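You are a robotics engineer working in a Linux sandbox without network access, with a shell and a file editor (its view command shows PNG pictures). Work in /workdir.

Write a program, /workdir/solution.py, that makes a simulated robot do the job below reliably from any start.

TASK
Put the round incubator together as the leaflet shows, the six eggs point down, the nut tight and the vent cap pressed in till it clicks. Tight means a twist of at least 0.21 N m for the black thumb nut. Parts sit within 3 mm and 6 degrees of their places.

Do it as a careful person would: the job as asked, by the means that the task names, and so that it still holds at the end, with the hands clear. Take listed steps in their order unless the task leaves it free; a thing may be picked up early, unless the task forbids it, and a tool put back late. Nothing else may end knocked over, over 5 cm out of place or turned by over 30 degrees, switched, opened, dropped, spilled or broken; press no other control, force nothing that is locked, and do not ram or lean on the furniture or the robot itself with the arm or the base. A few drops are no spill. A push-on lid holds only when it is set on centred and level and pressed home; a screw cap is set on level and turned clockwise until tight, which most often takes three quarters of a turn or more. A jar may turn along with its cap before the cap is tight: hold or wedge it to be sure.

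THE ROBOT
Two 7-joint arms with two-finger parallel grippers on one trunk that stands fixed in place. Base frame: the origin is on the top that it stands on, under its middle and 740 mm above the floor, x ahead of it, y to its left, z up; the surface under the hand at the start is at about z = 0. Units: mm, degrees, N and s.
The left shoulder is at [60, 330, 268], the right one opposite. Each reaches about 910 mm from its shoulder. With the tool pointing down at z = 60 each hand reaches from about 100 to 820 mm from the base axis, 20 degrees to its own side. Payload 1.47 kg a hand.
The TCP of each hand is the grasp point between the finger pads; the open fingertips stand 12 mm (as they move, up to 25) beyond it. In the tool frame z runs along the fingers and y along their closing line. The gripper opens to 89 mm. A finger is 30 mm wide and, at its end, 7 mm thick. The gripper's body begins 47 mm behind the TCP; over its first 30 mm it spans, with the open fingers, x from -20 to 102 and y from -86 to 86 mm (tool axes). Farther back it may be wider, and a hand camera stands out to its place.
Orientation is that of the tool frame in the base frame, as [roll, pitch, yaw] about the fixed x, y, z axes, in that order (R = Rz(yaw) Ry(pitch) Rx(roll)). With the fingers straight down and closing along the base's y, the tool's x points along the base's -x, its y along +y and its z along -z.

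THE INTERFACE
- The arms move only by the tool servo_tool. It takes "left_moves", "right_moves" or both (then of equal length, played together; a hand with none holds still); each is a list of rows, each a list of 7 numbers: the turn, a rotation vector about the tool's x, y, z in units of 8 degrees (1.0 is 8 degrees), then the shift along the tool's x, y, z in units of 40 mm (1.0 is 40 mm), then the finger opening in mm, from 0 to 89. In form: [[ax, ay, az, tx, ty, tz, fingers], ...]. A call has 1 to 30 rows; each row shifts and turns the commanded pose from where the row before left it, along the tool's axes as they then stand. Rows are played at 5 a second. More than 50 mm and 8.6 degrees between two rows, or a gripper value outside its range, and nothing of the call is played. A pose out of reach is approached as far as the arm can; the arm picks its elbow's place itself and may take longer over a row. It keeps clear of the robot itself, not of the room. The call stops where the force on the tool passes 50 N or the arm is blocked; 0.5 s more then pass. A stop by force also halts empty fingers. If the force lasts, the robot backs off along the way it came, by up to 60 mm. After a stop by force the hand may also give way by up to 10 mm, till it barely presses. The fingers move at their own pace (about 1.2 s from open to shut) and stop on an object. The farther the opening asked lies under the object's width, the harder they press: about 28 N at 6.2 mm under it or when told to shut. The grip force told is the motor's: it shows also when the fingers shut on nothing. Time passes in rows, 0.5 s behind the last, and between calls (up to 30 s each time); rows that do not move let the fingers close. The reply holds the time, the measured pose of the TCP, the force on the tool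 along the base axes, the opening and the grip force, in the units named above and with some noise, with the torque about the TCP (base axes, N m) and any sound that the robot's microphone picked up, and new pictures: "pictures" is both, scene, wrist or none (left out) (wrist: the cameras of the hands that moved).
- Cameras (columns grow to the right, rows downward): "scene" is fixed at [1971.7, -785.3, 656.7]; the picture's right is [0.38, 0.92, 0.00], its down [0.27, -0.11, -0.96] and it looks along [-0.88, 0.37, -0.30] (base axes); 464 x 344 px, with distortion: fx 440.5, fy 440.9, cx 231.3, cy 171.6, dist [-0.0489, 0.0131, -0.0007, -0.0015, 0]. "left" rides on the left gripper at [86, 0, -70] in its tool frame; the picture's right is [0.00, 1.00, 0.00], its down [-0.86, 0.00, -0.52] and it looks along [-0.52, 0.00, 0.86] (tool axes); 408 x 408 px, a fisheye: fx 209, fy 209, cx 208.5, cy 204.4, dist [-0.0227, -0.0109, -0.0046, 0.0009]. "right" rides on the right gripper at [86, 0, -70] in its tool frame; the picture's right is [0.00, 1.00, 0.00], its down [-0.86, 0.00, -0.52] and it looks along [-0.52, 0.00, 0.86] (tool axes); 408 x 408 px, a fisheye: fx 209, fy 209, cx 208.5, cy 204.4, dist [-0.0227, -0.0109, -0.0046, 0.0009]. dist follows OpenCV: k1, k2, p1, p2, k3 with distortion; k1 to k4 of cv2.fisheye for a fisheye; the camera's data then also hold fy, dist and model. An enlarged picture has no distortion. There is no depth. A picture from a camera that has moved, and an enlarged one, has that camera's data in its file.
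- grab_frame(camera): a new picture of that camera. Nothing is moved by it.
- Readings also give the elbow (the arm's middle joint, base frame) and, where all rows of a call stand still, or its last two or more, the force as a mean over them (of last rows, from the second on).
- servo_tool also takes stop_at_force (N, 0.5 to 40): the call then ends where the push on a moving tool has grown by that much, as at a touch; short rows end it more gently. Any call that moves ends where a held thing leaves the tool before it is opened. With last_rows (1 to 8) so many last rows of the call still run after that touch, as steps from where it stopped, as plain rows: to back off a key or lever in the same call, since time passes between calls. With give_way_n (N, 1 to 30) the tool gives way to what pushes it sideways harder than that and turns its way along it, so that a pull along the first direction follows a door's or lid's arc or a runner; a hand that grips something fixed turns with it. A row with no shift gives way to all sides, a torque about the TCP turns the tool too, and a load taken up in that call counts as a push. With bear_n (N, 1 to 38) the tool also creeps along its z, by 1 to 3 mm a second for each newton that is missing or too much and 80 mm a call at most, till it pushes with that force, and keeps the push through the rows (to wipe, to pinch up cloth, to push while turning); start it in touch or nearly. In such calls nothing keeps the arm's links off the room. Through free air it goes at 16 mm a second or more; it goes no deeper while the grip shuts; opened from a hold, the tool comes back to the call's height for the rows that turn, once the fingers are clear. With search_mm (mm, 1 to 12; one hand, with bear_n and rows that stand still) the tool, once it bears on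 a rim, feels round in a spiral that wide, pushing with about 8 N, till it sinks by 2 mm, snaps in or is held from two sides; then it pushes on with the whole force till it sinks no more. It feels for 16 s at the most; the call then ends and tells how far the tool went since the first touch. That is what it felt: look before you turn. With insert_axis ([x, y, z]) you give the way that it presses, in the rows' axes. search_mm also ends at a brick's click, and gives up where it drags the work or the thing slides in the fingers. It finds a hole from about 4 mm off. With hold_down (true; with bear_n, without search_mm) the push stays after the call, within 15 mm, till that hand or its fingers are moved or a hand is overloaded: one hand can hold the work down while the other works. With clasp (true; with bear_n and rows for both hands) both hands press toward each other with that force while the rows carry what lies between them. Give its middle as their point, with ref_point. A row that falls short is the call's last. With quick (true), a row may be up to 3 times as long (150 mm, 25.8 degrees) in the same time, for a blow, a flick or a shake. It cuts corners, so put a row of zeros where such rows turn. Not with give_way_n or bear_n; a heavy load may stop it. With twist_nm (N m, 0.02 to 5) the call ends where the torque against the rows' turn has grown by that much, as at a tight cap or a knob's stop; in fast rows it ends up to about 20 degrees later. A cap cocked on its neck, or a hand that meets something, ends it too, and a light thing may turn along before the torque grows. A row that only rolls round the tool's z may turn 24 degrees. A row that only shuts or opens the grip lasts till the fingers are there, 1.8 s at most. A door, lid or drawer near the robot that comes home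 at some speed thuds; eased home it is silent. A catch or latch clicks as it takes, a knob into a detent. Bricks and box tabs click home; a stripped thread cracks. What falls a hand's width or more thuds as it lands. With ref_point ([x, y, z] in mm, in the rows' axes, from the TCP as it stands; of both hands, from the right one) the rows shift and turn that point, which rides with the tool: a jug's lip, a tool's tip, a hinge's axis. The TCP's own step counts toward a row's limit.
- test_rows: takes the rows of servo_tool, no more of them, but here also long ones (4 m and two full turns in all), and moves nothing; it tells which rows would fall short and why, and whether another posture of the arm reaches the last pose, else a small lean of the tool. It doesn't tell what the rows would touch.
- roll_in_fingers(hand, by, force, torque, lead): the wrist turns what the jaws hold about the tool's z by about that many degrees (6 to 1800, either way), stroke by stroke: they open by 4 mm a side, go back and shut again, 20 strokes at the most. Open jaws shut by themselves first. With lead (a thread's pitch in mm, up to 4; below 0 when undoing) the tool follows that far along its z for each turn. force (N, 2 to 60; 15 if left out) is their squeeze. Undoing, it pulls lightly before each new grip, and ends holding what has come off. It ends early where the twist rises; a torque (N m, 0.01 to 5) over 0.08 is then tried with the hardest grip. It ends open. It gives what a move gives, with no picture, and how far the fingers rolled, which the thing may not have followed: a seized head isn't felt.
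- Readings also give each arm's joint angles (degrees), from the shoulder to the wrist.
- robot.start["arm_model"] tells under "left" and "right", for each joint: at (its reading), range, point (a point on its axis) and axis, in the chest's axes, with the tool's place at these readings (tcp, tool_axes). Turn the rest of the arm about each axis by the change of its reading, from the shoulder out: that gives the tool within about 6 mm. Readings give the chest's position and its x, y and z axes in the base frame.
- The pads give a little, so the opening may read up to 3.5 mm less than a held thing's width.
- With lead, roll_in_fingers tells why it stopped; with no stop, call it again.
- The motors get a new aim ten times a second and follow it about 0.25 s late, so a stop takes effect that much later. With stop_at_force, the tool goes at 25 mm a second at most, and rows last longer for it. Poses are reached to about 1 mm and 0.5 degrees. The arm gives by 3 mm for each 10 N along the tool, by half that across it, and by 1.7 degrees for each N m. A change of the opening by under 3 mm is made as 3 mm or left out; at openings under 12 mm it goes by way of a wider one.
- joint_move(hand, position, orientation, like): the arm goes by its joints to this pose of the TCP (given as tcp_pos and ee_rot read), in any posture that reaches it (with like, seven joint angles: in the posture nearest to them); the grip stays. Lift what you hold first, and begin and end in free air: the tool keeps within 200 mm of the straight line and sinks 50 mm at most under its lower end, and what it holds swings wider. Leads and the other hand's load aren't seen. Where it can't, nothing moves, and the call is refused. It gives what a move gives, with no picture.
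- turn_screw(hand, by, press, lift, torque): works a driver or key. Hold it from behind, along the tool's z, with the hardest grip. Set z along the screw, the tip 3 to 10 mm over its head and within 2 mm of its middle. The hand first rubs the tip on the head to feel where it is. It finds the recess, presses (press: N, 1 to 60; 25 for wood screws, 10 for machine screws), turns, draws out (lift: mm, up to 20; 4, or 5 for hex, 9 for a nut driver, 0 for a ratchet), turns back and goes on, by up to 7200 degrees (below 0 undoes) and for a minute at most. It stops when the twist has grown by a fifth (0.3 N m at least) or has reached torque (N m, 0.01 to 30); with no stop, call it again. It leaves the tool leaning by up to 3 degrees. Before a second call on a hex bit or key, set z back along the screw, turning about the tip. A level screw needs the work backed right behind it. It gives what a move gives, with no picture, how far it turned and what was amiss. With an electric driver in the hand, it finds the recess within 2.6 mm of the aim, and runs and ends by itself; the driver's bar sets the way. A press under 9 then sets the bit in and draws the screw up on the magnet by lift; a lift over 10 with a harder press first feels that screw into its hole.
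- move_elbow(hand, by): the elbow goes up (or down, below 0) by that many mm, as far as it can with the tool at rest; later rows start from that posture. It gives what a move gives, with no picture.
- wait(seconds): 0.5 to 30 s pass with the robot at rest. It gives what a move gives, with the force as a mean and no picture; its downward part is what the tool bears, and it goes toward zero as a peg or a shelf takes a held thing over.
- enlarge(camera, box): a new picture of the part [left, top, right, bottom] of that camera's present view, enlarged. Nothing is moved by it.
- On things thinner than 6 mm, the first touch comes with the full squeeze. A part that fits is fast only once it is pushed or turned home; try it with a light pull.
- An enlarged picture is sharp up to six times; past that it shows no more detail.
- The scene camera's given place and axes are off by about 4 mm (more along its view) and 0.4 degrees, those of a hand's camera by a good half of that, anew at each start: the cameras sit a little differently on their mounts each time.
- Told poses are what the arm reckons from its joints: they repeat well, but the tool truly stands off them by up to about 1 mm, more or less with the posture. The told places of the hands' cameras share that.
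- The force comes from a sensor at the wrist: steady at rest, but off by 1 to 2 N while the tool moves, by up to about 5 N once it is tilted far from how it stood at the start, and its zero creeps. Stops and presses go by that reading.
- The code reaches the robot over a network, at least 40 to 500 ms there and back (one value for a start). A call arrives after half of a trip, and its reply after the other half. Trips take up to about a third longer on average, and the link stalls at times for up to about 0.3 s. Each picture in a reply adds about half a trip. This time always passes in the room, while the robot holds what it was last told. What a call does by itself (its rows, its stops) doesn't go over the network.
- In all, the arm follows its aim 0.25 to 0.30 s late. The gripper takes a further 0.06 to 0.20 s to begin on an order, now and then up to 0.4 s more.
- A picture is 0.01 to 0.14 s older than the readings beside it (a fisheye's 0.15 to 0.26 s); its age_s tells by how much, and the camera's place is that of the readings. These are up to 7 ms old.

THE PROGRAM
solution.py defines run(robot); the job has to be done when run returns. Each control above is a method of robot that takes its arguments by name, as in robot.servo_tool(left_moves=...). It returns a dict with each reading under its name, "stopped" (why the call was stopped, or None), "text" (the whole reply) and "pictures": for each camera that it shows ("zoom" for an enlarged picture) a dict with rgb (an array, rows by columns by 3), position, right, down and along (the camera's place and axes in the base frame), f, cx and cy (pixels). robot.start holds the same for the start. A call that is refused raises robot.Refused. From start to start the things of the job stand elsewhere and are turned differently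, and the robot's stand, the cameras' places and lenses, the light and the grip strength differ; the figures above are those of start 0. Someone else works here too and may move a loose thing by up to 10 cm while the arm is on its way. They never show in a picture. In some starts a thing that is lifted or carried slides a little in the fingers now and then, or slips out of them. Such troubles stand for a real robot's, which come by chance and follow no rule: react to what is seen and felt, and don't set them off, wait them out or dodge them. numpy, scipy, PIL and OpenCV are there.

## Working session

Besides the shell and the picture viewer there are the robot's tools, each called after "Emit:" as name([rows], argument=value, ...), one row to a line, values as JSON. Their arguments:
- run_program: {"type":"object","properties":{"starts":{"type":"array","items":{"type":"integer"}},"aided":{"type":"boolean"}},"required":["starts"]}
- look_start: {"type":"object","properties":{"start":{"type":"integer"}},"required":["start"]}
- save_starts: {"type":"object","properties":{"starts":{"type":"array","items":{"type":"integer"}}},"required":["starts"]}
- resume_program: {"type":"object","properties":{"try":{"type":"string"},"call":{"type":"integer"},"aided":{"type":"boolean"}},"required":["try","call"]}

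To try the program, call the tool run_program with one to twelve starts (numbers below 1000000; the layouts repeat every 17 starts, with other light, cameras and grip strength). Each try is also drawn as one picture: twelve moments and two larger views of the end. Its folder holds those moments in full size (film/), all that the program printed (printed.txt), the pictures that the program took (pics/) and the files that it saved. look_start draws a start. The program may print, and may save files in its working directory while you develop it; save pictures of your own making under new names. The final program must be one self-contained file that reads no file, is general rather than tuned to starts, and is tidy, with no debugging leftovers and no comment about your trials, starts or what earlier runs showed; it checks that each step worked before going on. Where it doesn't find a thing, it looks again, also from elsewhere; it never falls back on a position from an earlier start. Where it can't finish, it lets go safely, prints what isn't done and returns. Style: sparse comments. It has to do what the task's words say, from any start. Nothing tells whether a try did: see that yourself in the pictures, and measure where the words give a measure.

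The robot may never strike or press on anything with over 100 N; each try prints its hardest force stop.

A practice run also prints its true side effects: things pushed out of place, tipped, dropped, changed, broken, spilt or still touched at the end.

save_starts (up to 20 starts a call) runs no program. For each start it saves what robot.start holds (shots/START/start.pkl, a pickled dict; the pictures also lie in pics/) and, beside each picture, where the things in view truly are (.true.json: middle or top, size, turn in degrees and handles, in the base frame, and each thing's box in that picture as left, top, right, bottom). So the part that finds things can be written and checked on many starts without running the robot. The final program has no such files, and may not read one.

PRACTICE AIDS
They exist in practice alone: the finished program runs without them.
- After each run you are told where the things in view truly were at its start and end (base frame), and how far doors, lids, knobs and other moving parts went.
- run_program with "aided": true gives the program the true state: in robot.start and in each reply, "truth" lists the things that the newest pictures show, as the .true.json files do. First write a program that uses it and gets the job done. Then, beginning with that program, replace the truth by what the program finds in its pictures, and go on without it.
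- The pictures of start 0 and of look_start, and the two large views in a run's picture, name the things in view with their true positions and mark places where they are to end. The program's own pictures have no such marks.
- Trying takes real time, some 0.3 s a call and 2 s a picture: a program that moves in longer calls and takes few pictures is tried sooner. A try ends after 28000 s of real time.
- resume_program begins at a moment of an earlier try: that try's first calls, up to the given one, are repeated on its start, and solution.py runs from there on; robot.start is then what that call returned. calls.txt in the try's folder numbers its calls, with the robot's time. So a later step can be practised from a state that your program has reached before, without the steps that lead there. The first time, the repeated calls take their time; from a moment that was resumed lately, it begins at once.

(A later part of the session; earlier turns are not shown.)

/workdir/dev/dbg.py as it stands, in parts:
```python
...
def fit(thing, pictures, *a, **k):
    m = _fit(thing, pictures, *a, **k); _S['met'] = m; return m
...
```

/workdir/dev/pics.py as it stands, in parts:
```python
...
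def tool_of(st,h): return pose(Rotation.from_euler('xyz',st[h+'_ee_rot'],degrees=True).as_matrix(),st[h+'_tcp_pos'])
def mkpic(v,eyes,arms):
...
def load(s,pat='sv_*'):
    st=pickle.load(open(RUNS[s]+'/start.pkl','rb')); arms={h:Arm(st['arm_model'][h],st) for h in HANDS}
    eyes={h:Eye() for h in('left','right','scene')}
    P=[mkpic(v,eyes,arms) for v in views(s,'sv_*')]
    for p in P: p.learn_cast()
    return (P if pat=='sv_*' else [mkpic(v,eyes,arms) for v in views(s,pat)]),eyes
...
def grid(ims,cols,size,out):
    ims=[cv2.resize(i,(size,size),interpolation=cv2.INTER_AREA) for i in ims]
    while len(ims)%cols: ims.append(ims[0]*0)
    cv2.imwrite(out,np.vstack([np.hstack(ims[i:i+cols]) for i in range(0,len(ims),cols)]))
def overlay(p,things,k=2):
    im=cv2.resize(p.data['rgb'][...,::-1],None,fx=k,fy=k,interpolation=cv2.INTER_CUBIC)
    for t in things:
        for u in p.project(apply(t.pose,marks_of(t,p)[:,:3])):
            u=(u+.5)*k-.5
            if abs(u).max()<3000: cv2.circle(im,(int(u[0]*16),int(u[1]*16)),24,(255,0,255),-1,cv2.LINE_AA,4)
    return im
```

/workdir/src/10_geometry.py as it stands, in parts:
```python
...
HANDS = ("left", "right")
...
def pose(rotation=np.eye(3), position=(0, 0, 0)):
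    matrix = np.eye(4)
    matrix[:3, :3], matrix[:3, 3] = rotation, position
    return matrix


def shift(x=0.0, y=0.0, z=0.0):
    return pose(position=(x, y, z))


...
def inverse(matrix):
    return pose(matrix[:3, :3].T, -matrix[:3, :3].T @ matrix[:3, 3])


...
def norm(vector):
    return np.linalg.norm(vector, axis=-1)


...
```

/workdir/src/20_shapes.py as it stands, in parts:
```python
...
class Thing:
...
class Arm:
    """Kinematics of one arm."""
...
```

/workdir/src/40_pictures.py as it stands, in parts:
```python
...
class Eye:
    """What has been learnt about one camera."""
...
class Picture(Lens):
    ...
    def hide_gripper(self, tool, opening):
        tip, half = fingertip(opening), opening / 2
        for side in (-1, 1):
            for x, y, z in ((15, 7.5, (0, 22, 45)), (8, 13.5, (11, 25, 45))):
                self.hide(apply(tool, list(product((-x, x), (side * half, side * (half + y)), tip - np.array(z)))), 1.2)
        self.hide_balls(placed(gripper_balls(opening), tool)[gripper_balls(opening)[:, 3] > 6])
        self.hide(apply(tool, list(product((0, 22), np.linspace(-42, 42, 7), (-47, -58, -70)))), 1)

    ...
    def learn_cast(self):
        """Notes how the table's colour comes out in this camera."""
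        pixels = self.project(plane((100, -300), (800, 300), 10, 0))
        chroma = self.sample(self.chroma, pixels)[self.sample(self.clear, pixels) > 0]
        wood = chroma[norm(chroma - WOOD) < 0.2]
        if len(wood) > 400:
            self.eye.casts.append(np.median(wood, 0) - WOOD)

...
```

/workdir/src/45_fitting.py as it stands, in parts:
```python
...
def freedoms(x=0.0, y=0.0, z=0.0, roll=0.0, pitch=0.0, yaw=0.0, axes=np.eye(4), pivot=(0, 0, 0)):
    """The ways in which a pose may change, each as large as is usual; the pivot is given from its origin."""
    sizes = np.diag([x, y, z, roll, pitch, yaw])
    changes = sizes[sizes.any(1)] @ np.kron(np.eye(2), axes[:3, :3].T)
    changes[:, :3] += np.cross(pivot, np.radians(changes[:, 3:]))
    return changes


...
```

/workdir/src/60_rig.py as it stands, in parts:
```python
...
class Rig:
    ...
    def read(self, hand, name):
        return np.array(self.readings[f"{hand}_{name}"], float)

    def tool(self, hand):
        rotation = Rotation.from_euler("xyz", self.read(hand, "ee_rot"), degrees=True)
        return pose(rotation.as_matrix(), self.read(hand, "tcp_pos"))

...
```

```bash
cd /workdir && cat src/90_job.py dev/dbg.py dev/build.sh
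```

```text
# ---------------------------------------------------------------- the job

OUTLOOKS = ((20, 310, 0), (62, 295, 0), (50, 400, 0), (35, 520, 15), (26, 640, 35), PARKED)


class Job:
    def __init__(self, robot):
        self.rig = Rig(robot)
        self.bench = Bench(self.rig)
        self.parked = set()
        self.held = None            # the pose in the tool frame of what the working hand holds

    # Getting about with empty hands

    def rise(self, hand):
        rig, tool = self.rig, self.rig.tool(hand)
        if tool[2, 3] < HIGH - 15:
            way = way_up(rig.arms[hand], self.bench.obstacles(hand), rig.joints(hand), tool, rig.opening[hand])
            rig.go(hand, way[0] if way and self.bench.things else upward(tool, HIGH - tool[2, 3]), within=12)

    def park(self, hand):
        if hand not in self.parked:
            self.rise(hand)
            target = outlook(self.rig.arms[hand], *PARKED)
            self.rig.swing(hand, target, self.rig.arms[hand].posture(target))
            self.parked.add(hand)

    def arrive(self, hand, entry, joints):
        self.park(HANDS[hand == "left"])
        self.rise(hand)
        self.parked.discard(hand)
        self.rig.swing(hand, entry, joints)

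    def make_room(self):
        for hand in HANDS:
            self.rise(hand)
        for hand in ("right", "left", "right"):
            with suppress(Trouble):
                self.park(hand)
        if len(self.parked) < 2:
            raise Trouble("the arms could not be parked")

    # Looking

    def survey(self):
        pictures = []
        for hand, view in product(HANDS, OUTLOOKS):
            target = outlook(self.rig.arms[hand], *view)
            self.arrive(hand, target, self.rig.arms[hand].posture(target))
            self.rig.grip(hand, 89)
            pictures.append(self.rig.frame(hand))
        return pictures

    def calibrate(self, hand):
        """Finds how the camera sits on the hand, from three sides of the base."""
        rig, base, arm = self.rig, self.bench.base, self.rig.arms[hand]
        ahead, obstacles, pictures = bearing(base.pose[:3, 3] - arm.shoulder), self.bench.obstacles(hand), []
        for side in (-105, 0, 105):
            for lean, height in product((0, 12, 24), (140, 180)):
                view = (shift(*base.middle) @ turn(*polar(lean, ahead - 90)) @ pointing_down(ahead + side)
                        @ shift(-20, 0, BACK_OFF - height))
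                hover = backward(view, BACK_OFF)
                if obstacles.tool_room(gripper_balls(89), hover) < 15 or strain(arm, hover[None])[0] > 25:
                    continue
                joints = arm.posture(hover)
                way = None if joints is None else way_up(arm, obstacles, joints, hover, 89)
                if way:
                    path = spaced([rig.tool(hand), hover], 30)
                    if not pictures or obstacles.tool_room(gripper_balls(89), path).min() < 12 or side > 0 and len(pictures) < 2:
                        self.arrive(hand, *way)
                    rig.go(hand, hover)
                    pictures += [rig.frame(hand), rig.zoom(hand, apply(base.pose, (0, 0, 30)), 75)]
                    break
        if len(pictures) < 4:
            raise Trouble(f"the {hand} hand cannot look at the base")
        loose = freedoms(4, 4, yaw=3)
        fit(base, pictures, loose, (10, 7, 5, 3, 2), "teal", calibrate=True)
        if fit(base, pictures, loose, (1.5, 1, 0.7, 0.7), calibrate=True) < 0.5:
            raise Trouble("the base is not where it was seen")

    def get_bearings(self):
        self.make_room()
        pictures = self.survey()
        self.bench.take_stock(pictures)
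        if not self.bench.named("base"):
            raise Trouble("the base was not found")
        for hand in HANDS[::-1]:
            self.calibrate(hand)
        self.bench.refine(pictures)

    def close_up(self, hand, thing):
        return self.rig.zoom(hand, thing.middle, min(thing.kind.radius + 26, 95))

    def find_again(self, hand, thing):
        """Looks for a thing that is not where it was, first around the hand, then from above."""
        bench = self.bench
        others = [other for other in bench.things if other is not thing]
        for reach in (130, 260):
            view = self.rig.frame(hand).without(bench.stand)
            for score, place in spots(thing.name, [view], bench.table, others, thing.pose[:3, 3] * (1, 1, 0), reach, 3):
                trial = Thing(thing.name, shift(*place))
                if score > 0.4 and match(trial, [view], turned=True) > 0.3:
                    if examine(trial, [self.close_up(hand, trial)], *bench.level_of(trial)) > 0.4:
                        thing.pose, thing.refused = trial.pose, []
                        return
            self.rise(hand)
        bench.take_stock(self.survey())

    def check_base(self, hand, carried):
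        """Measures anew where the base stands, by the topmost of its large parts."""
        bench = self.bench
        mounted = [thing for name in ("carousel", "dome") for thing in bench.named(name) if thing.seat is not None]
        reference = ([bench.base] + mounted)[-1]
        trial = copy(reference)
        picture = self.close_up(hand, reference)
        picture.hide(apply(carried.pose, [p + (x, y, 0) for x, y, _, r, *heights, _ in carried.kind.solids for z in heights
                                          for p in polar(r, range(0, 360, 15), z)]), 2)
        met = fit(trial, [picture], freedoms(2, 2, yaw=bool(reference.kind.turns)), (3, 2, 1.5, 1, 0.7))
        if met < 0.35:
            raise Trouble("the base has moved")
        reference.pose = trial.pose
        bench.follow(reference)

    def check_hold(self, hand, thing):
        """Measures how the thing sits between the fingers."""
        tool = self.rig.tool(hand)
        thing.pose = tool @ self.held
        picture = self.close_up(hand, thing)
        pivot = thing.middle - thing.pose[:3, 3]
        steady, slid = copy(thing), copy(thing)
        yaw = 2 * bool(thing.kind.turns)
        steady_met = fit(steady, [picture], freedoms(1, 0.5, 0.3, yaw=yaw, axes=tool))
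        best_pose(slid, [picture], around(thing.pose, 10, 1, (0,), tool @ turn(x=90)))
        slid_met = fit(slid, [picture], freedoms(3, 0.5, 3, 0, 6, yaw, tool, pivot), (3, 2.5, 2, 1.5, 1, 0.7, 0.7))
        if max(steady_met, slid_met) < 0.3:
            raise Trouble(f"the {thing.name} is not in the fingers")
        thing.pose = (slid if slid_met > steady_met + 0.06 else steady).pose
        self.held = inverse(tool) @ thing.pose
        return steady_met, slid_met, inverse(tool) @ steady.pose, inverse(tool) @ slid.pose

    # Handling

    def take(self, plan):
        """Grips the plan's thing; gives False where it does not lie as the plan assumed."""
        rig, thing, hand = self.rig, plan.thing, plan.hand
        kind, assumed = thing.kind, thing.pose
        self.arrive(hand, plan.entry, plan.joints)
        rig.opening[hand] = kind.opening
        rig.go(hand, backward(assumed @ plan.grasp, BACK_OFF))
        trial = copy(thing)
        if examine(trial, [self.close_up(hand, thing)], *self.bench.level_of(thing)) < 0.4:
            self.find_again(hand, thing)
            return False
        thing.pose = trial.pose
        grip = thing.pose @ plan.grasp
        change = inverse(assumed @ plan.grasp) @ grip
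        if norm(change[:3, 3]) > 5 or norm(rotation_vector(change)) > 8:
            return False
        if not rig.can_follow(hand, [grip, *plan.path, plan.goal @ plan.grasp]):
            raise Trouble(f"the {hand} arm cannot go the planned way")
        rig.go(hand, backward(grip, BACK_OFF - 25))
        stopped = rig.move(hand, grip, stride=5, stop_at_force=5)["stopped"]
        if stopped and norm(rig.tool(hand)[:3, 3] - grip[:3, 3]) > 2:
            raise Trouble(f"the fingers met something on their way to the {thing.name}")
        if abs(rig.grip(hand, kind.width - kind.squeeze) - kind.width + 0.5) > min(3, kind.squeeze - 0.8):
            raise Trouble(f"the fingers did not close on the {thing.name}")
        self.held = inverse(rig.tool(hand)) @ thing.pose
        self.held[1, 3] -= apply(self.held, kind.middle)[1]
        return True

    def lower(self, hand, thing, goal, force):
        """Sets a held thing down at the goal; gives how much too high it stays."""
        rig, target = self.rig, goal @ inverse(self.held)
        rig.go(hand, upward(target, rig.tool(hand)[2, 3] - target[2, 3]), within=0.5)
        rig.move(hand, upward(target, -4), stride=4, stop_at_force=force)
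        thing.pose = rig.tool(hand) @ self.held
        return thing.pose[2, 3] - goal[2, 3]

    def feel_in(self, hand, thing, goal):
        rig = self.rig
        down = rig.tool(hand)[:3, :3].T @ (0, 0, -1)
        rig.call("servo_tool", **{f"{hand}_moves": [[0.0] * 6 + [rig.opening[hand]]] * 5}, bear_n=8, search_mm=4,
                 insert_axis=down.tolist())
        thing.pose = rig.tool(hand) @ self.held
        return thing.pose[2, 3] - goal[2, 3]

    def let_go(self, hand, thing):
        self.rig.grip(hand, thing.kind.width + 9)
        self.held = None

    def deliver(self, plan):
        rig, bench, thing, hand = self.rig, self.bench, plan.thing, plan.hand
        seat = inverse(bench.base.pose) @ plan.goal
        rig.go(hand, *plan.path, stride=30)
        self.check_hold(hand, thing)
        if plan.final:
            self.check_base(hand, thing)
        goal = bench.base.pose @ seat if plan.final else plan.goal
        high = self.lower(hand, thing, goal, 3 if thing.name == "egg" else 5)
        if plan.final and high > 2.5 and thing.name != "egg":
            high = self.feel_in(hand, thing, goal)
        if high > 3:
            raise Trouble(f"the {thing.name} did not go in")
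        self.let_go(hand, thing)
        thing.pose, thing.refused = goal, []
        if plan.final:
            thing.seat = seat
            if thing.name == "nut":
                self.tighten(hand, thing)
            if thing.name == "carousel":
                bench.base.hidden_below = 50
        rig.go(hand, upward(rig.tool(hand), BACK_OFF))
        if plan.final:
            self.inspect(hand, thing)
            if thing.name == "cap":
                self.press_home(hand, thing)

    def inspect(self, hand, thing):
        trial = copy(thing)
        met = fit(trial, [self.close_up(hand, thing)], freedoms(2, 2, 1, 5, 5, pivot=thing.kind.middle), (3, 2, 1.5, 1, 0.7, 0.7))
        return met, trial.pose

    def tighten(self, hand, nut):
        rig, kind = self.rig, nut.kind
        heading = heading_of(rig.tool(hand))
        rig.go(hand, shift(*nut.pose[:3, 3]) @ shift(z=kind.tips[0] + fingertip(kind.width)) @ pointing_down(heading), within=0.5)
        start = rig.tool(hand)[2, 3]
        for _ in range(8):
            reply = rig.call("roll_in_fingers", hand=hand, by=720, force=20, torque=0.28, lead=1.0)
            if reply["stopped"] and start - rig.tool(hand)[2, 3] > 4:
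                break
        else:
            raise Trouble("the nut does not run down")
        nut.seat = shift(z=-6) @ nut.seat
        nut.pose = shift(z=-6) @ nut.pose
        rig.grip(hand, 0)
        twists = []
        for _ in range(12):
            rig.move(hand, rig.tool(hand) @ turn(z=6), twirl=1.6)
            twists.append(rig.read(hand, "ft_torque")[2])
            if len(twists) >= 5 and np.sort(twists)[-2] > 0.32:
                break
        rig.grip(hand, kind.width + 12)
        return twists

    def press_home(self, hand, cap):
        rig = self.rig
        rig.grip(hand, 0)
        top = shift(*cap.pose[:3, 3]) @ shift(z=26 + fingertip(0)) @ pointing_down(heading_of(rig.tool(hand)))
        rig.go(hand, upward(top, 12), within=0.6)
        rest = rig.read(hand, "wrist_force")
        rig.move(hand, upward(top, -5), stride=3, stop_at_force=4)
        heard = None
        for _ in range(14):
            force = rig.read(hand, "wrist_force") - rest
            if heard or force[2] > 44:
                break
            step = np.r_[0.12 * force[:2], -2.5]
            rows = [[0.0] * 3 + (rig.tool(hand)[:3, :3].T @ step / 120).tolist() + [0.0]] * 3
            heard = rig.call("servo_tool", **{f"{hand}_moves": rows}).get("heard")
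        rig.move(hand, upward(rig.tool(hand), 80))
        if not heard:
            raise Trouble("the cap did not click")

    def assemble(self):
        self.get_bearings()
        for name in SEATS:
            for _ in range(4 * COUNTS[name] + 4):
                loose = [thing for thing in self.bench.named(name) if thing.seat is None]
                if not loose:
                    break
                plan = self.bench.plan(loose)
                if self.take(plan):
                    self.deliver(plan)


def run(robot):
    job = Job(robot)
    try:
        job.assemble()
    except Trouble as trouble:
        print("Not done:", trouble)
    with suppress(Trouble):
        job.make_room()


# ---- practice-only logging
import pickle as _pk, time as _time, traceback as _tb
np.set_printoptions(precision=2, suppress=True, linewidth=220, legacy='1.25')
_LOG = open('log.txt', 'w'); _S = dict(n=0, truth={}, t=0, pic=0)
def _log(*a): print(f"{_S['t']:6.1f} #{_S['n']}", *a, file=_LOG, flush=True)
def _ps(m): return f"{m[:3,3].round(1)} tilt {tilt_of(m):.1f} yaw {bearing(m[:,0]):.1f}"
def _wrap(cls, name, after):
    old = getattr(cls, name)
    def new(self, *a, **k):
        try: r = old(self, *a, **k)
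        except Trouble as e:
            _log('!!', name, e); raise
        after(self, r, *a, **k); return r
    setattr(cls, name, new)
def _call(self, r, control, **k):
    _S['n'] += 1; _S['t'] = r.get('t', _S['t'])
    if r.get('stopped') or r.get('heard'): _log('   ', control, {x: y for x, y in k.items() if 'moves' not in x}, 'stopped:', r.get('stopped'), 'heard:', r.get('heard'))
    for cam, p in (r.get('pictures') or {}).items():
        _S['pic'] += 1
        d = dict(p, hand=k.get('camera'), name=f"{_S['n']:04d}", state={x: y for x, y in self.readings.items() if x not in ('pictures', 'text', 'arm_model')})
        _pk.dump(d, open(f"p{_S['n']:04d}.pkl", 'wb'))
    for t in r.get('truth') or ():
        seen = _S['truth'].setdefault(t['name'], [])
        key = (np.array(t['centre']), t['tilt'])
        if not any(norm(key[0] - c) < 2.5 and abs(key[1] - a) < 2 for c, a in seen):
            if _S['pic'] > 12: _log('      truth', t['name'], t['centre'], 'tilt', t['tilt'], 'yaw', t['yaw'])
            seen.append(key)
_wrap(Rig, 'call', _call)
_fit = fit
def fit(thing, pictures, *a, **k):
    m = _fit(thing, pictures, *a, **k); _S['met'] = m; return m
_examine = examine
def examine(thing, pictures, *a):
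    before = thing.pose; m = _examine(thing, pictures, *a)
    if len(pictures) < 4: _log('  examine', thing.name, round(m, 2), _ps(thing.pose), 'moved', (thing.pose - before)[:3, 3])
    return m
_wrap(Bench, 'take_stock', lambda s, r, *a: _log('stock', [(t.name, t.pose[:2, 3].round().tolist(), round(tilt_of(t.pose))) for t in s.things], s.stand and _ps(s.stand.pose)))
_wrap(Bench, 'plan', lambda s, p, *a: _log('PLAN', p.thing.name, p.hand, _ps(p.thing.pose), 'lean', round(float(lean_of(p.thing.pose @ p.grasp))), 'heading', round(heading_of(p.thing.pose @ p.grasp)), '->', _ps(p.goal), 'final' if p.final else 'relay'))
_wrap(Job, 'calibrate', lambda s, r, h: _log('calibrate', h, round(_S['met'], 2), s.rig.eyes[h].mount, _ps(s.bench.base.pose)))
_wrap(Job, 'take', lambda s, r, p: _log('  take', r, s.rig.width(p.hand), s.rig.read(p.hand, 'grip_force')))
_wrap(Job, 'check_base', lambda s, r, *a: _log('  base', round(_S['met'], 2), _ps(s.bench.base.pose)))
_hold = Job.check_hold
def _check_hold(s, hand, thing):
    before = s.held; r = _hold(s, hand, thing)
    d = lambda m: np.r_[apply(m, thing.kind.middle) - apply(before, thing.kind.middle), rotation_vector(m @ inverse(before))]
    _log('  hold', round(r[0], 2), d(r[2]), round(r[1], 2), d(r[3]), 'width', s.rig.width(hand)); return r
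Job.check_hold = _check_hold
for _n in ('lower', 'feel_in'): _wrap(Job, _n, lambda s, r, h, t, g, *a, _n=_n: _log('  ' + _n, round(r, 1), (t.pose - g)[:2, 3], s.rig.read(h, 'wrist_force')))
_wrap(Job, 'inspect', lambda s, r, h, t: _log('  inspect', round(r[0], 2), (r[1] - t.pose)[:3, 3], 'tilt', round(tilt_of(r[1]), 1)))
_wrap(Job, 'tighten', lambda s, r, h, t: _log('  tighten', np.array(r), s.rig.tool(h)[2, 3]))
_wrap(Job, 'press_home', lambda s, r, h, t: _log('  pressed'))
_run = run
def run(robot):
    _pk.dump(dict(robot.start), open('start.pkl', 'wb'))
    t0 = _time.time()
    try: _run(robot)
    except Exception: _log(_tb.format_exc()); print(_tb.format_exc()[-300:])
    _log('END real', round(_time.time() - t0))
_wrap(Bench, 'refine', lambda s, r, *a: _log('refined', [(t.name, t.pose[:2, 3].round().tolist(), round(tilt_of(t.pose))) for t in s.things], s.stand and _ps(s.stand.pose)))
#!/bin/bash
# usage: build.sh [extra files]  -> solution.py
cd /workdir; cat src/[1-9]*.py "$@" > solution.py
```

```bash
cd /workdir && cat runs/017_start4/log.txt; echo; cat runs/017_start8/log.txt; ls runs runs/017_start4 | head -100; cat dev/lib.py dev/data.py dev/pics.py dev/t2.py
```

```text
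  43.4 #41 stock [('base', [432.0, 43.0], 0), ('carousel', [660.0, -74.0], 0), ('dome', [210.0, -93.0], 0), ('holder', [196.0, 98.0], 0), ('pot', [459.0, 252.0], 0), ('pot', [797.0, 97.0], 0), ('pot', [871.0, 165.0], 0), ('cap', [601.0, 79.0], 0), ('nut', [661.0, 79.0], 0), ('egg', [359.0, 299.0], 0), ('egg', [217.0, 322.0], 0), ('egg', [381.0, 213.0], 0), ('egg', [57.0, 89.0], 0), ('egg', [129.0, 65.0], 0), ('egg', [431.0, -129.0], 0)] [ 432.8 -314.8   -2.8] tilt 0.4 yaw 179.9
  67.2 #51 calibrate right 0.75 [-3.15  2.03 -0.46 -0.1  -0.11 -0.01] [430.   44.3   0. ] tilt 0.0 yaw 89.9
  85.4 #63 calibrate left 0.75 [-2.63 -0.71  3.42  0.01 -0.11  0.03] [430.6  45.4   0. ] tilt 0.0 yaw 90.0
  85.4 #63 refined [('base', [431.0, 45.0], 0), ('carousel', [658.0, -78.0], 0), ('dome', [211.0, -97.0], 0), ('holder', [196.0, 98.0], 0), ('pot', [457.0, 252.0], 0), ('pot', [794.0, 95.0], 0), ('pot', [868.0, 161.0], 0), ('cap', [599.0, 80.0], 0), ('nut', [660.0, 75.0], 0), ('egg', [357.0, 299.0], 0), ('egg', [216.0, 322.0], 0), ('egg', [379.0, 214.0], 0), ('egg', [57.0, 91.0], 0), ('egg', [121.0, 65.0], 15), ('egg', [430.0, -133.0], 0)] [ 429.9 -318.5   -0.5] tilt 0.3 yaw 179.8
  85.4 #63 PLAN pot left [456.5 252.4   0. ] tilt 0.0 yaw 0.0 lean 0 heading -15 -> [475.6  19.4  14. ] tilt 0.0 yaw -15.0 final
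 101.5 #67   examine pot 0.83 [458.2 252.4   0. ] tilt 0.0 yaw 0.0 moved [1.69 0.02 0.  ]
 107.2 #71   take True 40.9 17.9
 110.4 #72       truth water pot [475.0, 20.0, 75.0] tilt 0 yaw 17.0
 110.4 #73   hold 0.75 [-0.43 -0.54  0.79 -0.    0.    0.  ] 0.91 [-1.86 -0.45  1.98  0.   -0.88 -0.  ] width 40.9
 110.4 #74   base 0.74 [430.7  45.    0. ] tilt 0.0 yaw 90.0
 117.2 #78     servo_tool {'stop_at_force': 5} stopped: stopped in row 14 (left hand): the force on the tool changed by as much as was asked; the commanded pose now lies on the row's line, as far along as the tool got heard: None
 117.2 #78       truth water pot [476.0, 18.0, 27.0] tilt 1 yaw 16.0
 117.2 #78   lower -1.8 [-0.02 -0.08] [0.  0.1 0.4]
 119.7 #81   inspect 0.87 [ 0.33 -0.21 -1.06] tilt 0.2
 119.7 #81 PLAN pot left [793.9  95.4   0. ] tilt 0.0 yaw 0.0 lean 24 heading -15 -> [430.7  97.   14. ] tilt 0.0 yaw -60.0 final
 127.4 #85   examine pot 0.98 [797.7  97.1   0. ] tilt 0.0 yaw 0.0 moved [3.84 1.67 0.  ]
 133.7 #89   take True 40.3 16.4
 137.9 #90       truth water pot [430.0, 100.0, 76.0] tilt 0 yaw 120.0
 137.9 #91   hold 0.91 [-1.01 -0.24  0.69  0.   -0.   -0.  ] 0.94 [-1.26 -0.23  0.88  0.   -0.33 -0.  ] width 40.3
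 137.9 #92   base 0.8 [430.8  45.2   0. ] tilt 0.0 yaw 90.1
 139.2 #93       truth water pot [430.0, 97.0, 75.0] tilt 0 yaw 120.0
 144.9 #96     servo_tool {'stop_at_force': 5} stopped: stopped in row 15 (left hand): the force on the tool changed by as much as was asked; the commanded pose now lies on the row's line, as far along as the tool got heard: None
 144.9 #96       truth water pot [431.0, 97.0, 27.0] tilt 0 yaw 120.0
 144.9 #96   lower -0.6 [1.   0.19] [0.2 0.2 1.3]
 147.4 #99   inspect 0.98 [ 0.39  0.03 -0.53] tilt 0.5
 147.4 #99 PLAN pot left [868.1 161.2   0. ] tilt 0.0 yaw 0.0 lean 53 heading -15 -> [680. 180.   0.] tilt 0.0 yaw 0.0 relay
 155.1 #103   examine pot 0.93 [872.5 165.    0. ] tilt 0.0 yaw 0.0 moved [4.33 3.79 0.  ]
 155.1 #103   take False 60.0 0.0
 155.1 #103 PLAN pot left [872.5 165.    0. ] tilt 0.0 yaw 0.0 lean 53 heading -15 -> [680. 180.   0.] tilt 0.0 yaw 0.0 relay
 163.0 #107   examine pot 0.78 [871.4 164.    0. ] tilt 0.0 yaw 0.0 moved [-1.09 -1.03  0.  ]
 168.9 #111   take True 41.2 18.6
 171.6 #112       truth water pot [677.0, 182.0, 28.0] tilt 0 yaw -25.0
 171.6 #113   hold 0.97 [ 1.04 -0.42  0.88  0.   -0.    0.  ] 0.97 [ 0.94 -0.42  1.01  0.    0.19  0.  ] width 41.2
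 172.8 #114       truth water pot [679.0, 180.0, 28.0] tilt 0 yaw -25.0
 176.8 #117     servo_tool {'stop_at_force': 5} stopped: stopped in row 6 (left hand): the force on the tool changed by as much as was asked; the commanded pose now lies on the row's line, as far along as the tool got heard: None
 176.8 #117       truth water pot [679.0, 180.0, 13.0] tilt 0 yaw -25.0
 176.8 #117   lower 0.6 [0.98 0.44] [-0.1 -0.2  1.3]
 179.1 #119 PLAN pot left [680. 180.   0.] tilt 0.0 yaw 0.0 lean 0 heading -15 -> [385.8  19.2  14. ] tilt 0.0 yaw 30.1 final
 188.4 #123   examine pot 0.83 [680.6 181.1   0. ] tilt 0.0 yaw 0.0 moved [0.56 1.06 0.  ]
 189.7 #125       truth water pot [620.0, 151.0, 13.0] tilt 0 yaw -27.0
 192.7 #126       truth water pot [590.0, 136.0, 13.0] tilt 0 yaw -27.0
 194.2 #127 !! take the fingers did not close on the pot
 199.1 #129 END real 208

  50.7 #41 stock [('base', [406.0, 18.0], 0), ('carousel', [166.0, -74.0], 0), ('dome', [666.0, 83.0], 0), ('holder', [656.0, -100.0], 0), ('pot', [325.0, -149.0], 0), ('pot', [233.0, -303.0], 0), ('pot', [14.0, -162.0], 0), ('cap', [40.0, -235.0], 0), ('nut', [74.0, 195.0], 0), ('egg', [475.0, -328.0], 0), ('egg', [705.0, -245.0], 0), ('egg', [592.0, -293.0], 0), ('egg', [392.0, -158.0], 0), ('egg', [465.0, -152.0], 0), ('egg', [833.0, -136.0], 0)] [456.8 305.3   2.4] tilt 0.3 yaw -1.5
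  75.9 #51 calibrate right 0.74 [-1.06 -1.64  3.62 -0.03  0.19  0.02] [401.6  21.2   0. ] tilt 0.0 yaw -4.6
  97.2 #63 calibrate left 0.73 [-2.54  0.6   2.16 -0.15 -0.07  0.  ] [402.4  19.4   0. ] tilt 0.0 yaw -4.5
  97.2 #63 refined [('base', [402.0, 19.0], 0), ('carousel', [165.0, -71.0], 0), ('dome', [663.0, 82.0], 0), ('holder', [656.0, -100.0], 0), ('pot', [321.0, -147.0], 0), ('pot', [231.0, -299.0], 0), ('pot', [15.0, -160.0], 0), ('cap', [43.0, -234.0], 0), ('nut', [72.0, 196.0], 0), ('egg', [475.0, -326.0], 0), ('egg', [702.0, -244.0], 0), ('egg', [592.0, -292.0], 0), ('egg', [391.0, -156.0], 0), ('egg', [464.0, -150.0], 0), ('egg', [830.0, -135.0], 0)] [454.4 304.2   1.2] tilt 0.3 yaw -1.5
  97.2 #63 PLAN pot right [ 321.1 -147.     0. ] tilt 0.0 yaw 0.0 lean 0 heading 30 -> [372.9 -23.4  14. ] tilt 0.0 yaw 10.5 final
 117.7 #68   examine pot 0.8 [ 321.6 -149.8    0. ] tilt 0.0 yaw 0.0 moved [ 0.46 -2.78  0.  ]
 125.5 #72   take True 41.9 15.9
 128.3 #73       truth water pot [372.0, -24.0, 89.0] tilt 0 yaw 67.0
 128.3 #74   hold 0.74 [ 0.05 -0.75  0.46  0.    0.    0.  ] 0.9 [-1.75 -0.67  1.91 -0.   -1.18  0.  ] width 41.9
 128.3 #75   base 0.77 [401.5  20.7   0. ] tilt 0.0 yaw -4.6
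 130.4 #76       truth water pot [374.0, -22.0, 89.0] tilt 1 yaw 66.0
 137.1 #79     servo_tool {'stop_at_force': 5} stopped: stopped in row 17 (right hand): the force on the tool changed by as much as was asked; the commanded pose now lies on the row's line, as far along as the tool got heard: None
 137.1 #79       truth water pot [374.0, -22.0, 31.0] tilt 3 yaw 66.0
 137.1 #79   lower 2.5 [ 0.8  -0.11] [ 0.1 -0.3  0.1]
 138.5 #80       truth water pot [373.0, -23.0, 27.0] tilt 0 yaw 65.0
 139.9 #82   inspect 0.91 [ 0.55  0.16 -0.72] tilt 0.3
 139.9 #82 PLAN pot left [ 231.  -298.6    0. ] tilt 0.0 yaw 0.0 lean 0 heading -75 -> [379.1  67.7  14. ] tilt 0.0 yaw 25.4 final
 151.6 #87   examine pot 0.88 [ 230.8 -307.2    0. ] tilt 0.0 yaw 0.0 moved [-0.19 -8.63  0.  ]
 151.6 #87   take False 59.9 0.0
 151.6 #87 PLAN pot left [ 230.8 -307.2    0. ] tilt 0.0 yaw 0.0 lean 0 heading -75 -> [379.1  67.7  14. ] tilt 0.0 yaw 25.4 final
 158.2 #91   examine pot 0.85 [ 231.1 -307.1    0. ] tilt 0.0 yaw 0.0 moved [0.27 0.06 0.  ]
 165.1 #95   take True 41.6 18.3
 170.7 #96       truth water pot [378.0, 69.0, 100.0] tilt 0 yaw -71.0
 170.7 #97   hold 0.79 [-1.03  0.8   0.94 -0.   -0.   -0.  ] 0.93 [-2.16  0.79  1.91 -0.   -0.6  -0.  ] width 41.6
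 170.7 #98   base 0.79 [401.9  19.4   0. ] tilt 0.0 yaw -4.5
 172.9 #99       truth water pot [381.0, 66.0, 101.0] tilt 1 yaw -71.0
 179.9 #102     servo_tool {'stop_at_force': 5} stopped: stopped in row 19 (left hand): the force on the tool changed by as much as was asked; the commanded pose now lies on the row's line, as far along as the tool got heard: None
 179.9 #102       truth water pot [381.0, 66.0, 32.0] tilt 3 yaw -71.0
 179.9 #102   lower 3.4 [ 0.47 -0.75] [0.5 0.7 0.4]
 197.3 #103       truth round incubator base [409.0, 23.0, 46.0] tilt 0 yaw 85.0
 197.3 #103       truth water pot [378.0, 71.0, 27.0] tilt 0 yaw -67.0
 197.3 #103       truth water pot [372.0, -20.0, 27.0] tilt 0 yaw 65.0
 197.3 #103   feel_in -3.9 [-2.66  5.36] [-0.4  2.4  9.6]
 201.6 #107   inspect 0.41 [-0.26  0.36  0.03] tilt 2.5
 201.6 #107 PLAN pot left [  14.8 -160.     0. ] tilt 0.0 yaw 0.0 lean 0 heading -90 -> [453.7  15.3  14. ] tilt 0.0 yaw 70.5 final
 209.3 #110 !! take the left hand did not get through: out of reach
 213.7 #112 END real 228
runs:
002_start1
003_start12
004_start12
005_start12
006_start4
007_start4
008_start4
009_start4
010_start4
011_start4
012_start4
013_start1
013_start11
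013_start6
015_start0
015_start1
015_start10
015_start11
015_start12
015_start2
015_start3
015_start5
015_start6
015_start7
015_start8
015_start9
016_start13
016_start14
016_start15
016_start16
016_start4
017_start4
017_start8

runs/017_start4:
calls.txt
film
film.png
log.txt
p0007.pkl
p0010.pkl
p0013.pkl
p0016.pkl
p0019.pkl
p0022.pkl
p0026.pkl
p0029.pkl
p0032.pkl
p0035.pkl
p0038.pkl
p0041.pkl
p0044.pkl
p0045.pkl
p0047.pkl
p0048.pkl
p0050.pkl
p0051.pkl
p0056.pkl
p0057.pkl
p0059.pkl
p0060.pkl
p0062.pkl
p0063.pkl
p0067.pkl
p0073.pkl
p0074.pkl
p0081.pkl
p0085.pkl
p0091.pkl
p0092.pkl
p0099.pkl
p0103.pkl
p0107.pkl
p0113.pkl
p0123.pkl
pics
printed.txt
solution.py
start.pkl
import glob as _g
for _f in sorted(_g.glob('/workdir/src/[1-9]*.py')): exec(compile(open(_f).read(),_f,'exec'))
np.set_printoptions(precision=2,suppress=True,linewidth=200)
import glob,pickle,os,numpy as np
RUNS={int(d.split('start')[1]):d for d in sorted(glob.glob('/workdir/runs/01[56]_start*'))}
def views(s,pat='sv_*'):
    return [pickle.load(open(f,'rb')) for f in sorted(glob.glob(f'{RUNS[s]}/{pat}.pkl'))]
SHORT={'round incubator base':'base','water pot':'pot','egg carousel':'carousel','hatching egg':'egg','clear dome':'dome','black thumb nut':'nut','vent cap':'cap','hatching egg holder':'holder','leaflet':'leaflet'}
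def truth(s):
    T={}
    for v in views(s)+[dict(state=pickle.load(open(RUNS[s]+'/start.pkl','rb')))]:
        for t in v['state']['truth']: T[(t['name'],tuple(t['centre']))]=dict(t,kind=SHORT.get(t['name'],t['name']))
    return list(T.values())
from lib import *
from data import *
def tool_of(st,h): return pose(Rotation.from_euler('xyz',st[h+'_ee_rot'],degrees=True).as_matrix(),st[h+'_tcp_pos'])
def mkpic(v,eyes,arms):
    st=v['state']; h=v['hand']
    p=Picture(v,eyes[h],np.eye(4) if h=='scene' else tool_of(st,h)); p.name=v['name']
    for g in HANDS:
        p.hide_gripper(tool_of(st,g),st[g+'_gripper_width'])
        p.hide_balls(arms[g].link_balls(np.array(st[g+'_joint angles']))[0 if g!=h else 5:])
        for x,y,_,r,b,t,_ in arms[g].column: p.hide(np.vstack([polar(r,np.arange(0,360,30),z)+(x,y,0) for z in(b,t)]))
    for x,y,_,r,b,t,_ in MAST: p.hide(np.vstack([polar(r,np.arange(0,360,30),z)+(x,y,0) for z in(b,t)]))
    return p
def load(s,pat='sv_*'):
    st=pickle.load(open(RUNS[s]+'/start.pkl','rb')); arms={h:Arm(st['arm_model'][h],st) for h in HANDS}
    eyes={h:Eye() for h in('left','right','scene')}
    P=[mkpic(v,eyes,arms) for v in views(s,'sv_*')]
    for p in P: p.learn_cast()
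    return (P if pat=='sv_*' else [mkpic(v,eyes,arms) for v in views(s,pat)]),eyes
COL=dict(wood=(30,70,120),pale=(220,220,220),black=(255,0,255),blue=(255,80,0),teal=(120,140,0),orange=(0,150,255),red=(0,0,255),egg=(255,255,0))
def labels(p):
    im=np.full(p.image.shape,90,np.uint8)
    for k,c in COL.items(): im[p.share(k)>.5]=c
    im[p.clear==0]=p.image[p.clear==0][:,::-1]*.6
    return im
def grid(ims,cols,size,out):
    ims=[cv2.resize(i,(size,size),interpolation=cv2.INTER_AREA) for i in ims]
    while len(ims)%cols: ims.append(ims[0]*0)
    cv2.imwrite(out,np.vstack([np.hstack(ims[i:i+cols]) for i in range(0,len(ims),cols)]))
def overlay(p,things,k=2):
    im=cv2.resize(p.data['rgb'][...,::-1],None,fx=k,fy=k,interpolation=cv2.INTER_CUBIC)
    for t in things:
        for u in p.project(apply(t.pose,marks_of(t,p)[:,:3])):
            u=(u+.5)*k-.5
            if abs(u).max()<3000: cv2.circle(im,(int(u[0]*16),int(u[1]*16)),24,(255,0,255),-1,cv2.LINE_AA,4)
    return im
from pics import *
import time,sys
def true_things(s):
    out={}
    for t in truth(s):
        out.setdefault(t['kind'],[]).append(t)
    return out
if __name__=='__main__':
  for s in range(17):
    P,e=load(s); T=true_things(s); line=f'{s:2d} '
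    P=[p for p in P if p.name!='sv_scene']
    t0=time.time()
    for k,n in COUNTS.items():
        f=spots(k,P,count=n+3); tr=np.array([t['centre'][:2] for t in T.get(k,[])])
        d=[norm(tr-p[:2]).min() for _,p in f]
        good=[sc for (sc,_),x in zip(f,d) if x<14]; bad=[sc for (sc,_),x in zip(f,d) if x>=14]
        line+=f"{k} {len(good)}/{len(tr)} {min(good,default=-9):.2f}>{max(bad,default=-9):.2f} e{max([x for x in d if x<14],default=-1):.0f} | "
    print(line,round(time.time()-t0,1))
```

View /workdir/start0/pics/000_scene.png

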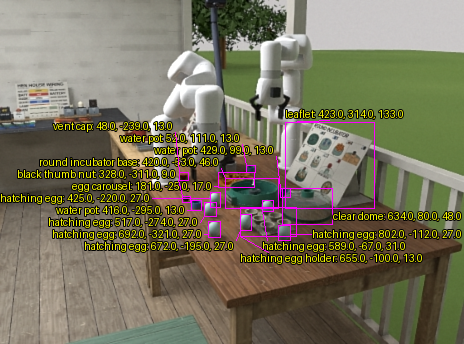

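```bash
cd /workdir/dev && cat > rp.py <<'EOF'
"""replay helpers for runs with dbg logging"""
from pics import *
import re,sys
class Run:
    def __init__(s,d):
        s.d=d if d.startswith('/') else '/workdir/runs/'+d
        s.start=pickle.load(open(s.d+'/start.pkl','rb')); s.arms={h:Arm(s.start['arm_model'][h],s.start) for h in HANDS}
        s.eyes={h:Eye() for h in('left','right','scene')}; s.log=open(s.d+'/log.txt').read()
        for h,m in re.findall(r'calibrate (\w+) [\d.]+ \[([^\]]*)\]',s.log): s.eyes[h].mount=np.array(m.split(),float)
        s.nums=sorted(int(f[-8:-4]) for f in glob.glob(s.d+'/p[0-9]*.pkl'))
        for n in s.nums[:12]:
            p=s.pic(n)
            if p.wide: p.learn_cast()
    def raw(s,n): return pickle.load(open(f'{s.d}/p{n:04d}.pkl','rb'))
    def pic(s,n):
        v=s.raw(n); st=v['state']; h=v['hand']
        if v.get('dist') is not None: return mkpic(v,s.eyes,s.arms)
        p=Picture(v,s.eyes[h],tool_of(st,h)); p.name=v['name']; p.hide_gripper(tool_of(st,h),st[h+'_gripper_width']); return p
    def truth(s,n,name=None): return [t for t in s.raw(n)['state'].get('truth',[]) if name is None or name in t['name']]
EOF
cat > a1.py <<'EOF'
from rp import *
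ims=[]
for d,a,b in (('017_start4',67,73),('017_start8',68,74),('017_start8',91,97)):
    R=Run(d)
    for n in (a,b):
        p=R.pic(n); T=min(R.truth(n,'pot'),key=lambda t:norm(np.array(t['centre'])-p.tool[:3,3]))
        t=Thing('pot',shift(*T['centre'])@shift(z=-12.5))
        if n==a: t.pose[2,3]=0
        q=copy(t); m=fit(q,[p],freedoms(3,3,3),(3,2,1.5,1,.7,.7))
        print(d,n,T['centre'],T['size'] if 'size' in T else T,'tool',p.tool[:3,3],'free fit',round(m,2),q.pose[:3,3],(inverse(p.tool)@q.pose)[:3,3]-(inverse(p.tool)@t.pose)[:3,3],p.data['rgb'].shape)
        ims.append(overlay(p,[q]))
grid(ims,3,660,'/tmp/a.png')
EOF
python a1.py
```

```text
017_start4 67 [456.0, 252.0, 13.0] [42.0, 42.0, 25.0] tool [455.8 252.1 109.6] free fit 0.92 [457.73 252.51  -0.89] [ 1.55 -0.92  0.88] (408, 408, 3)
017_start4 73 [475.0, 20.0, 75.0] [42.0, 42.0, 25.0] tool [476.6  19.2  97.3] free fit 0.78 [475.31  20.59  60.79] [-0.03 -0.67  1.71] (408, 408, 3)
017_start8 68 [322.0, -151.0, 13.0] [42.0, 42.0, 25.0] tool [ 321.5 -147.5  110.2] free fit 0.9 [ 321.12 -150.07   -0.97] [-0.3  -1.24  0.97] (408, 408, 3)
017_start8 74 [372.0, -24.0, 89.0] [42.0, 42.0, 25.0] tool [372.1 -23.  110.8] free fit 0.84 [370.85 -23.01  75.28] [-0.23 -1.49  1.22] (408, 408, 3)
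017_start8 91 [231.0, -306.0, 13.0] [42.0, 42.0, 25.0] tool [ 230.5 -307.   109.5] free fit 0.9 [ 231.01 -306.74   -0.66] [0.72 0.18 0.66] (408, 408, 3)
017_start8 97 [378.0, 69.0, 100.0] [42.0, 42.0, 25.0] tool [379.1  67.3 122. ] free fit 0.78 [377.52  67.89  86.57] [0.54 1.09 0.93] (408, 408, 3)
```

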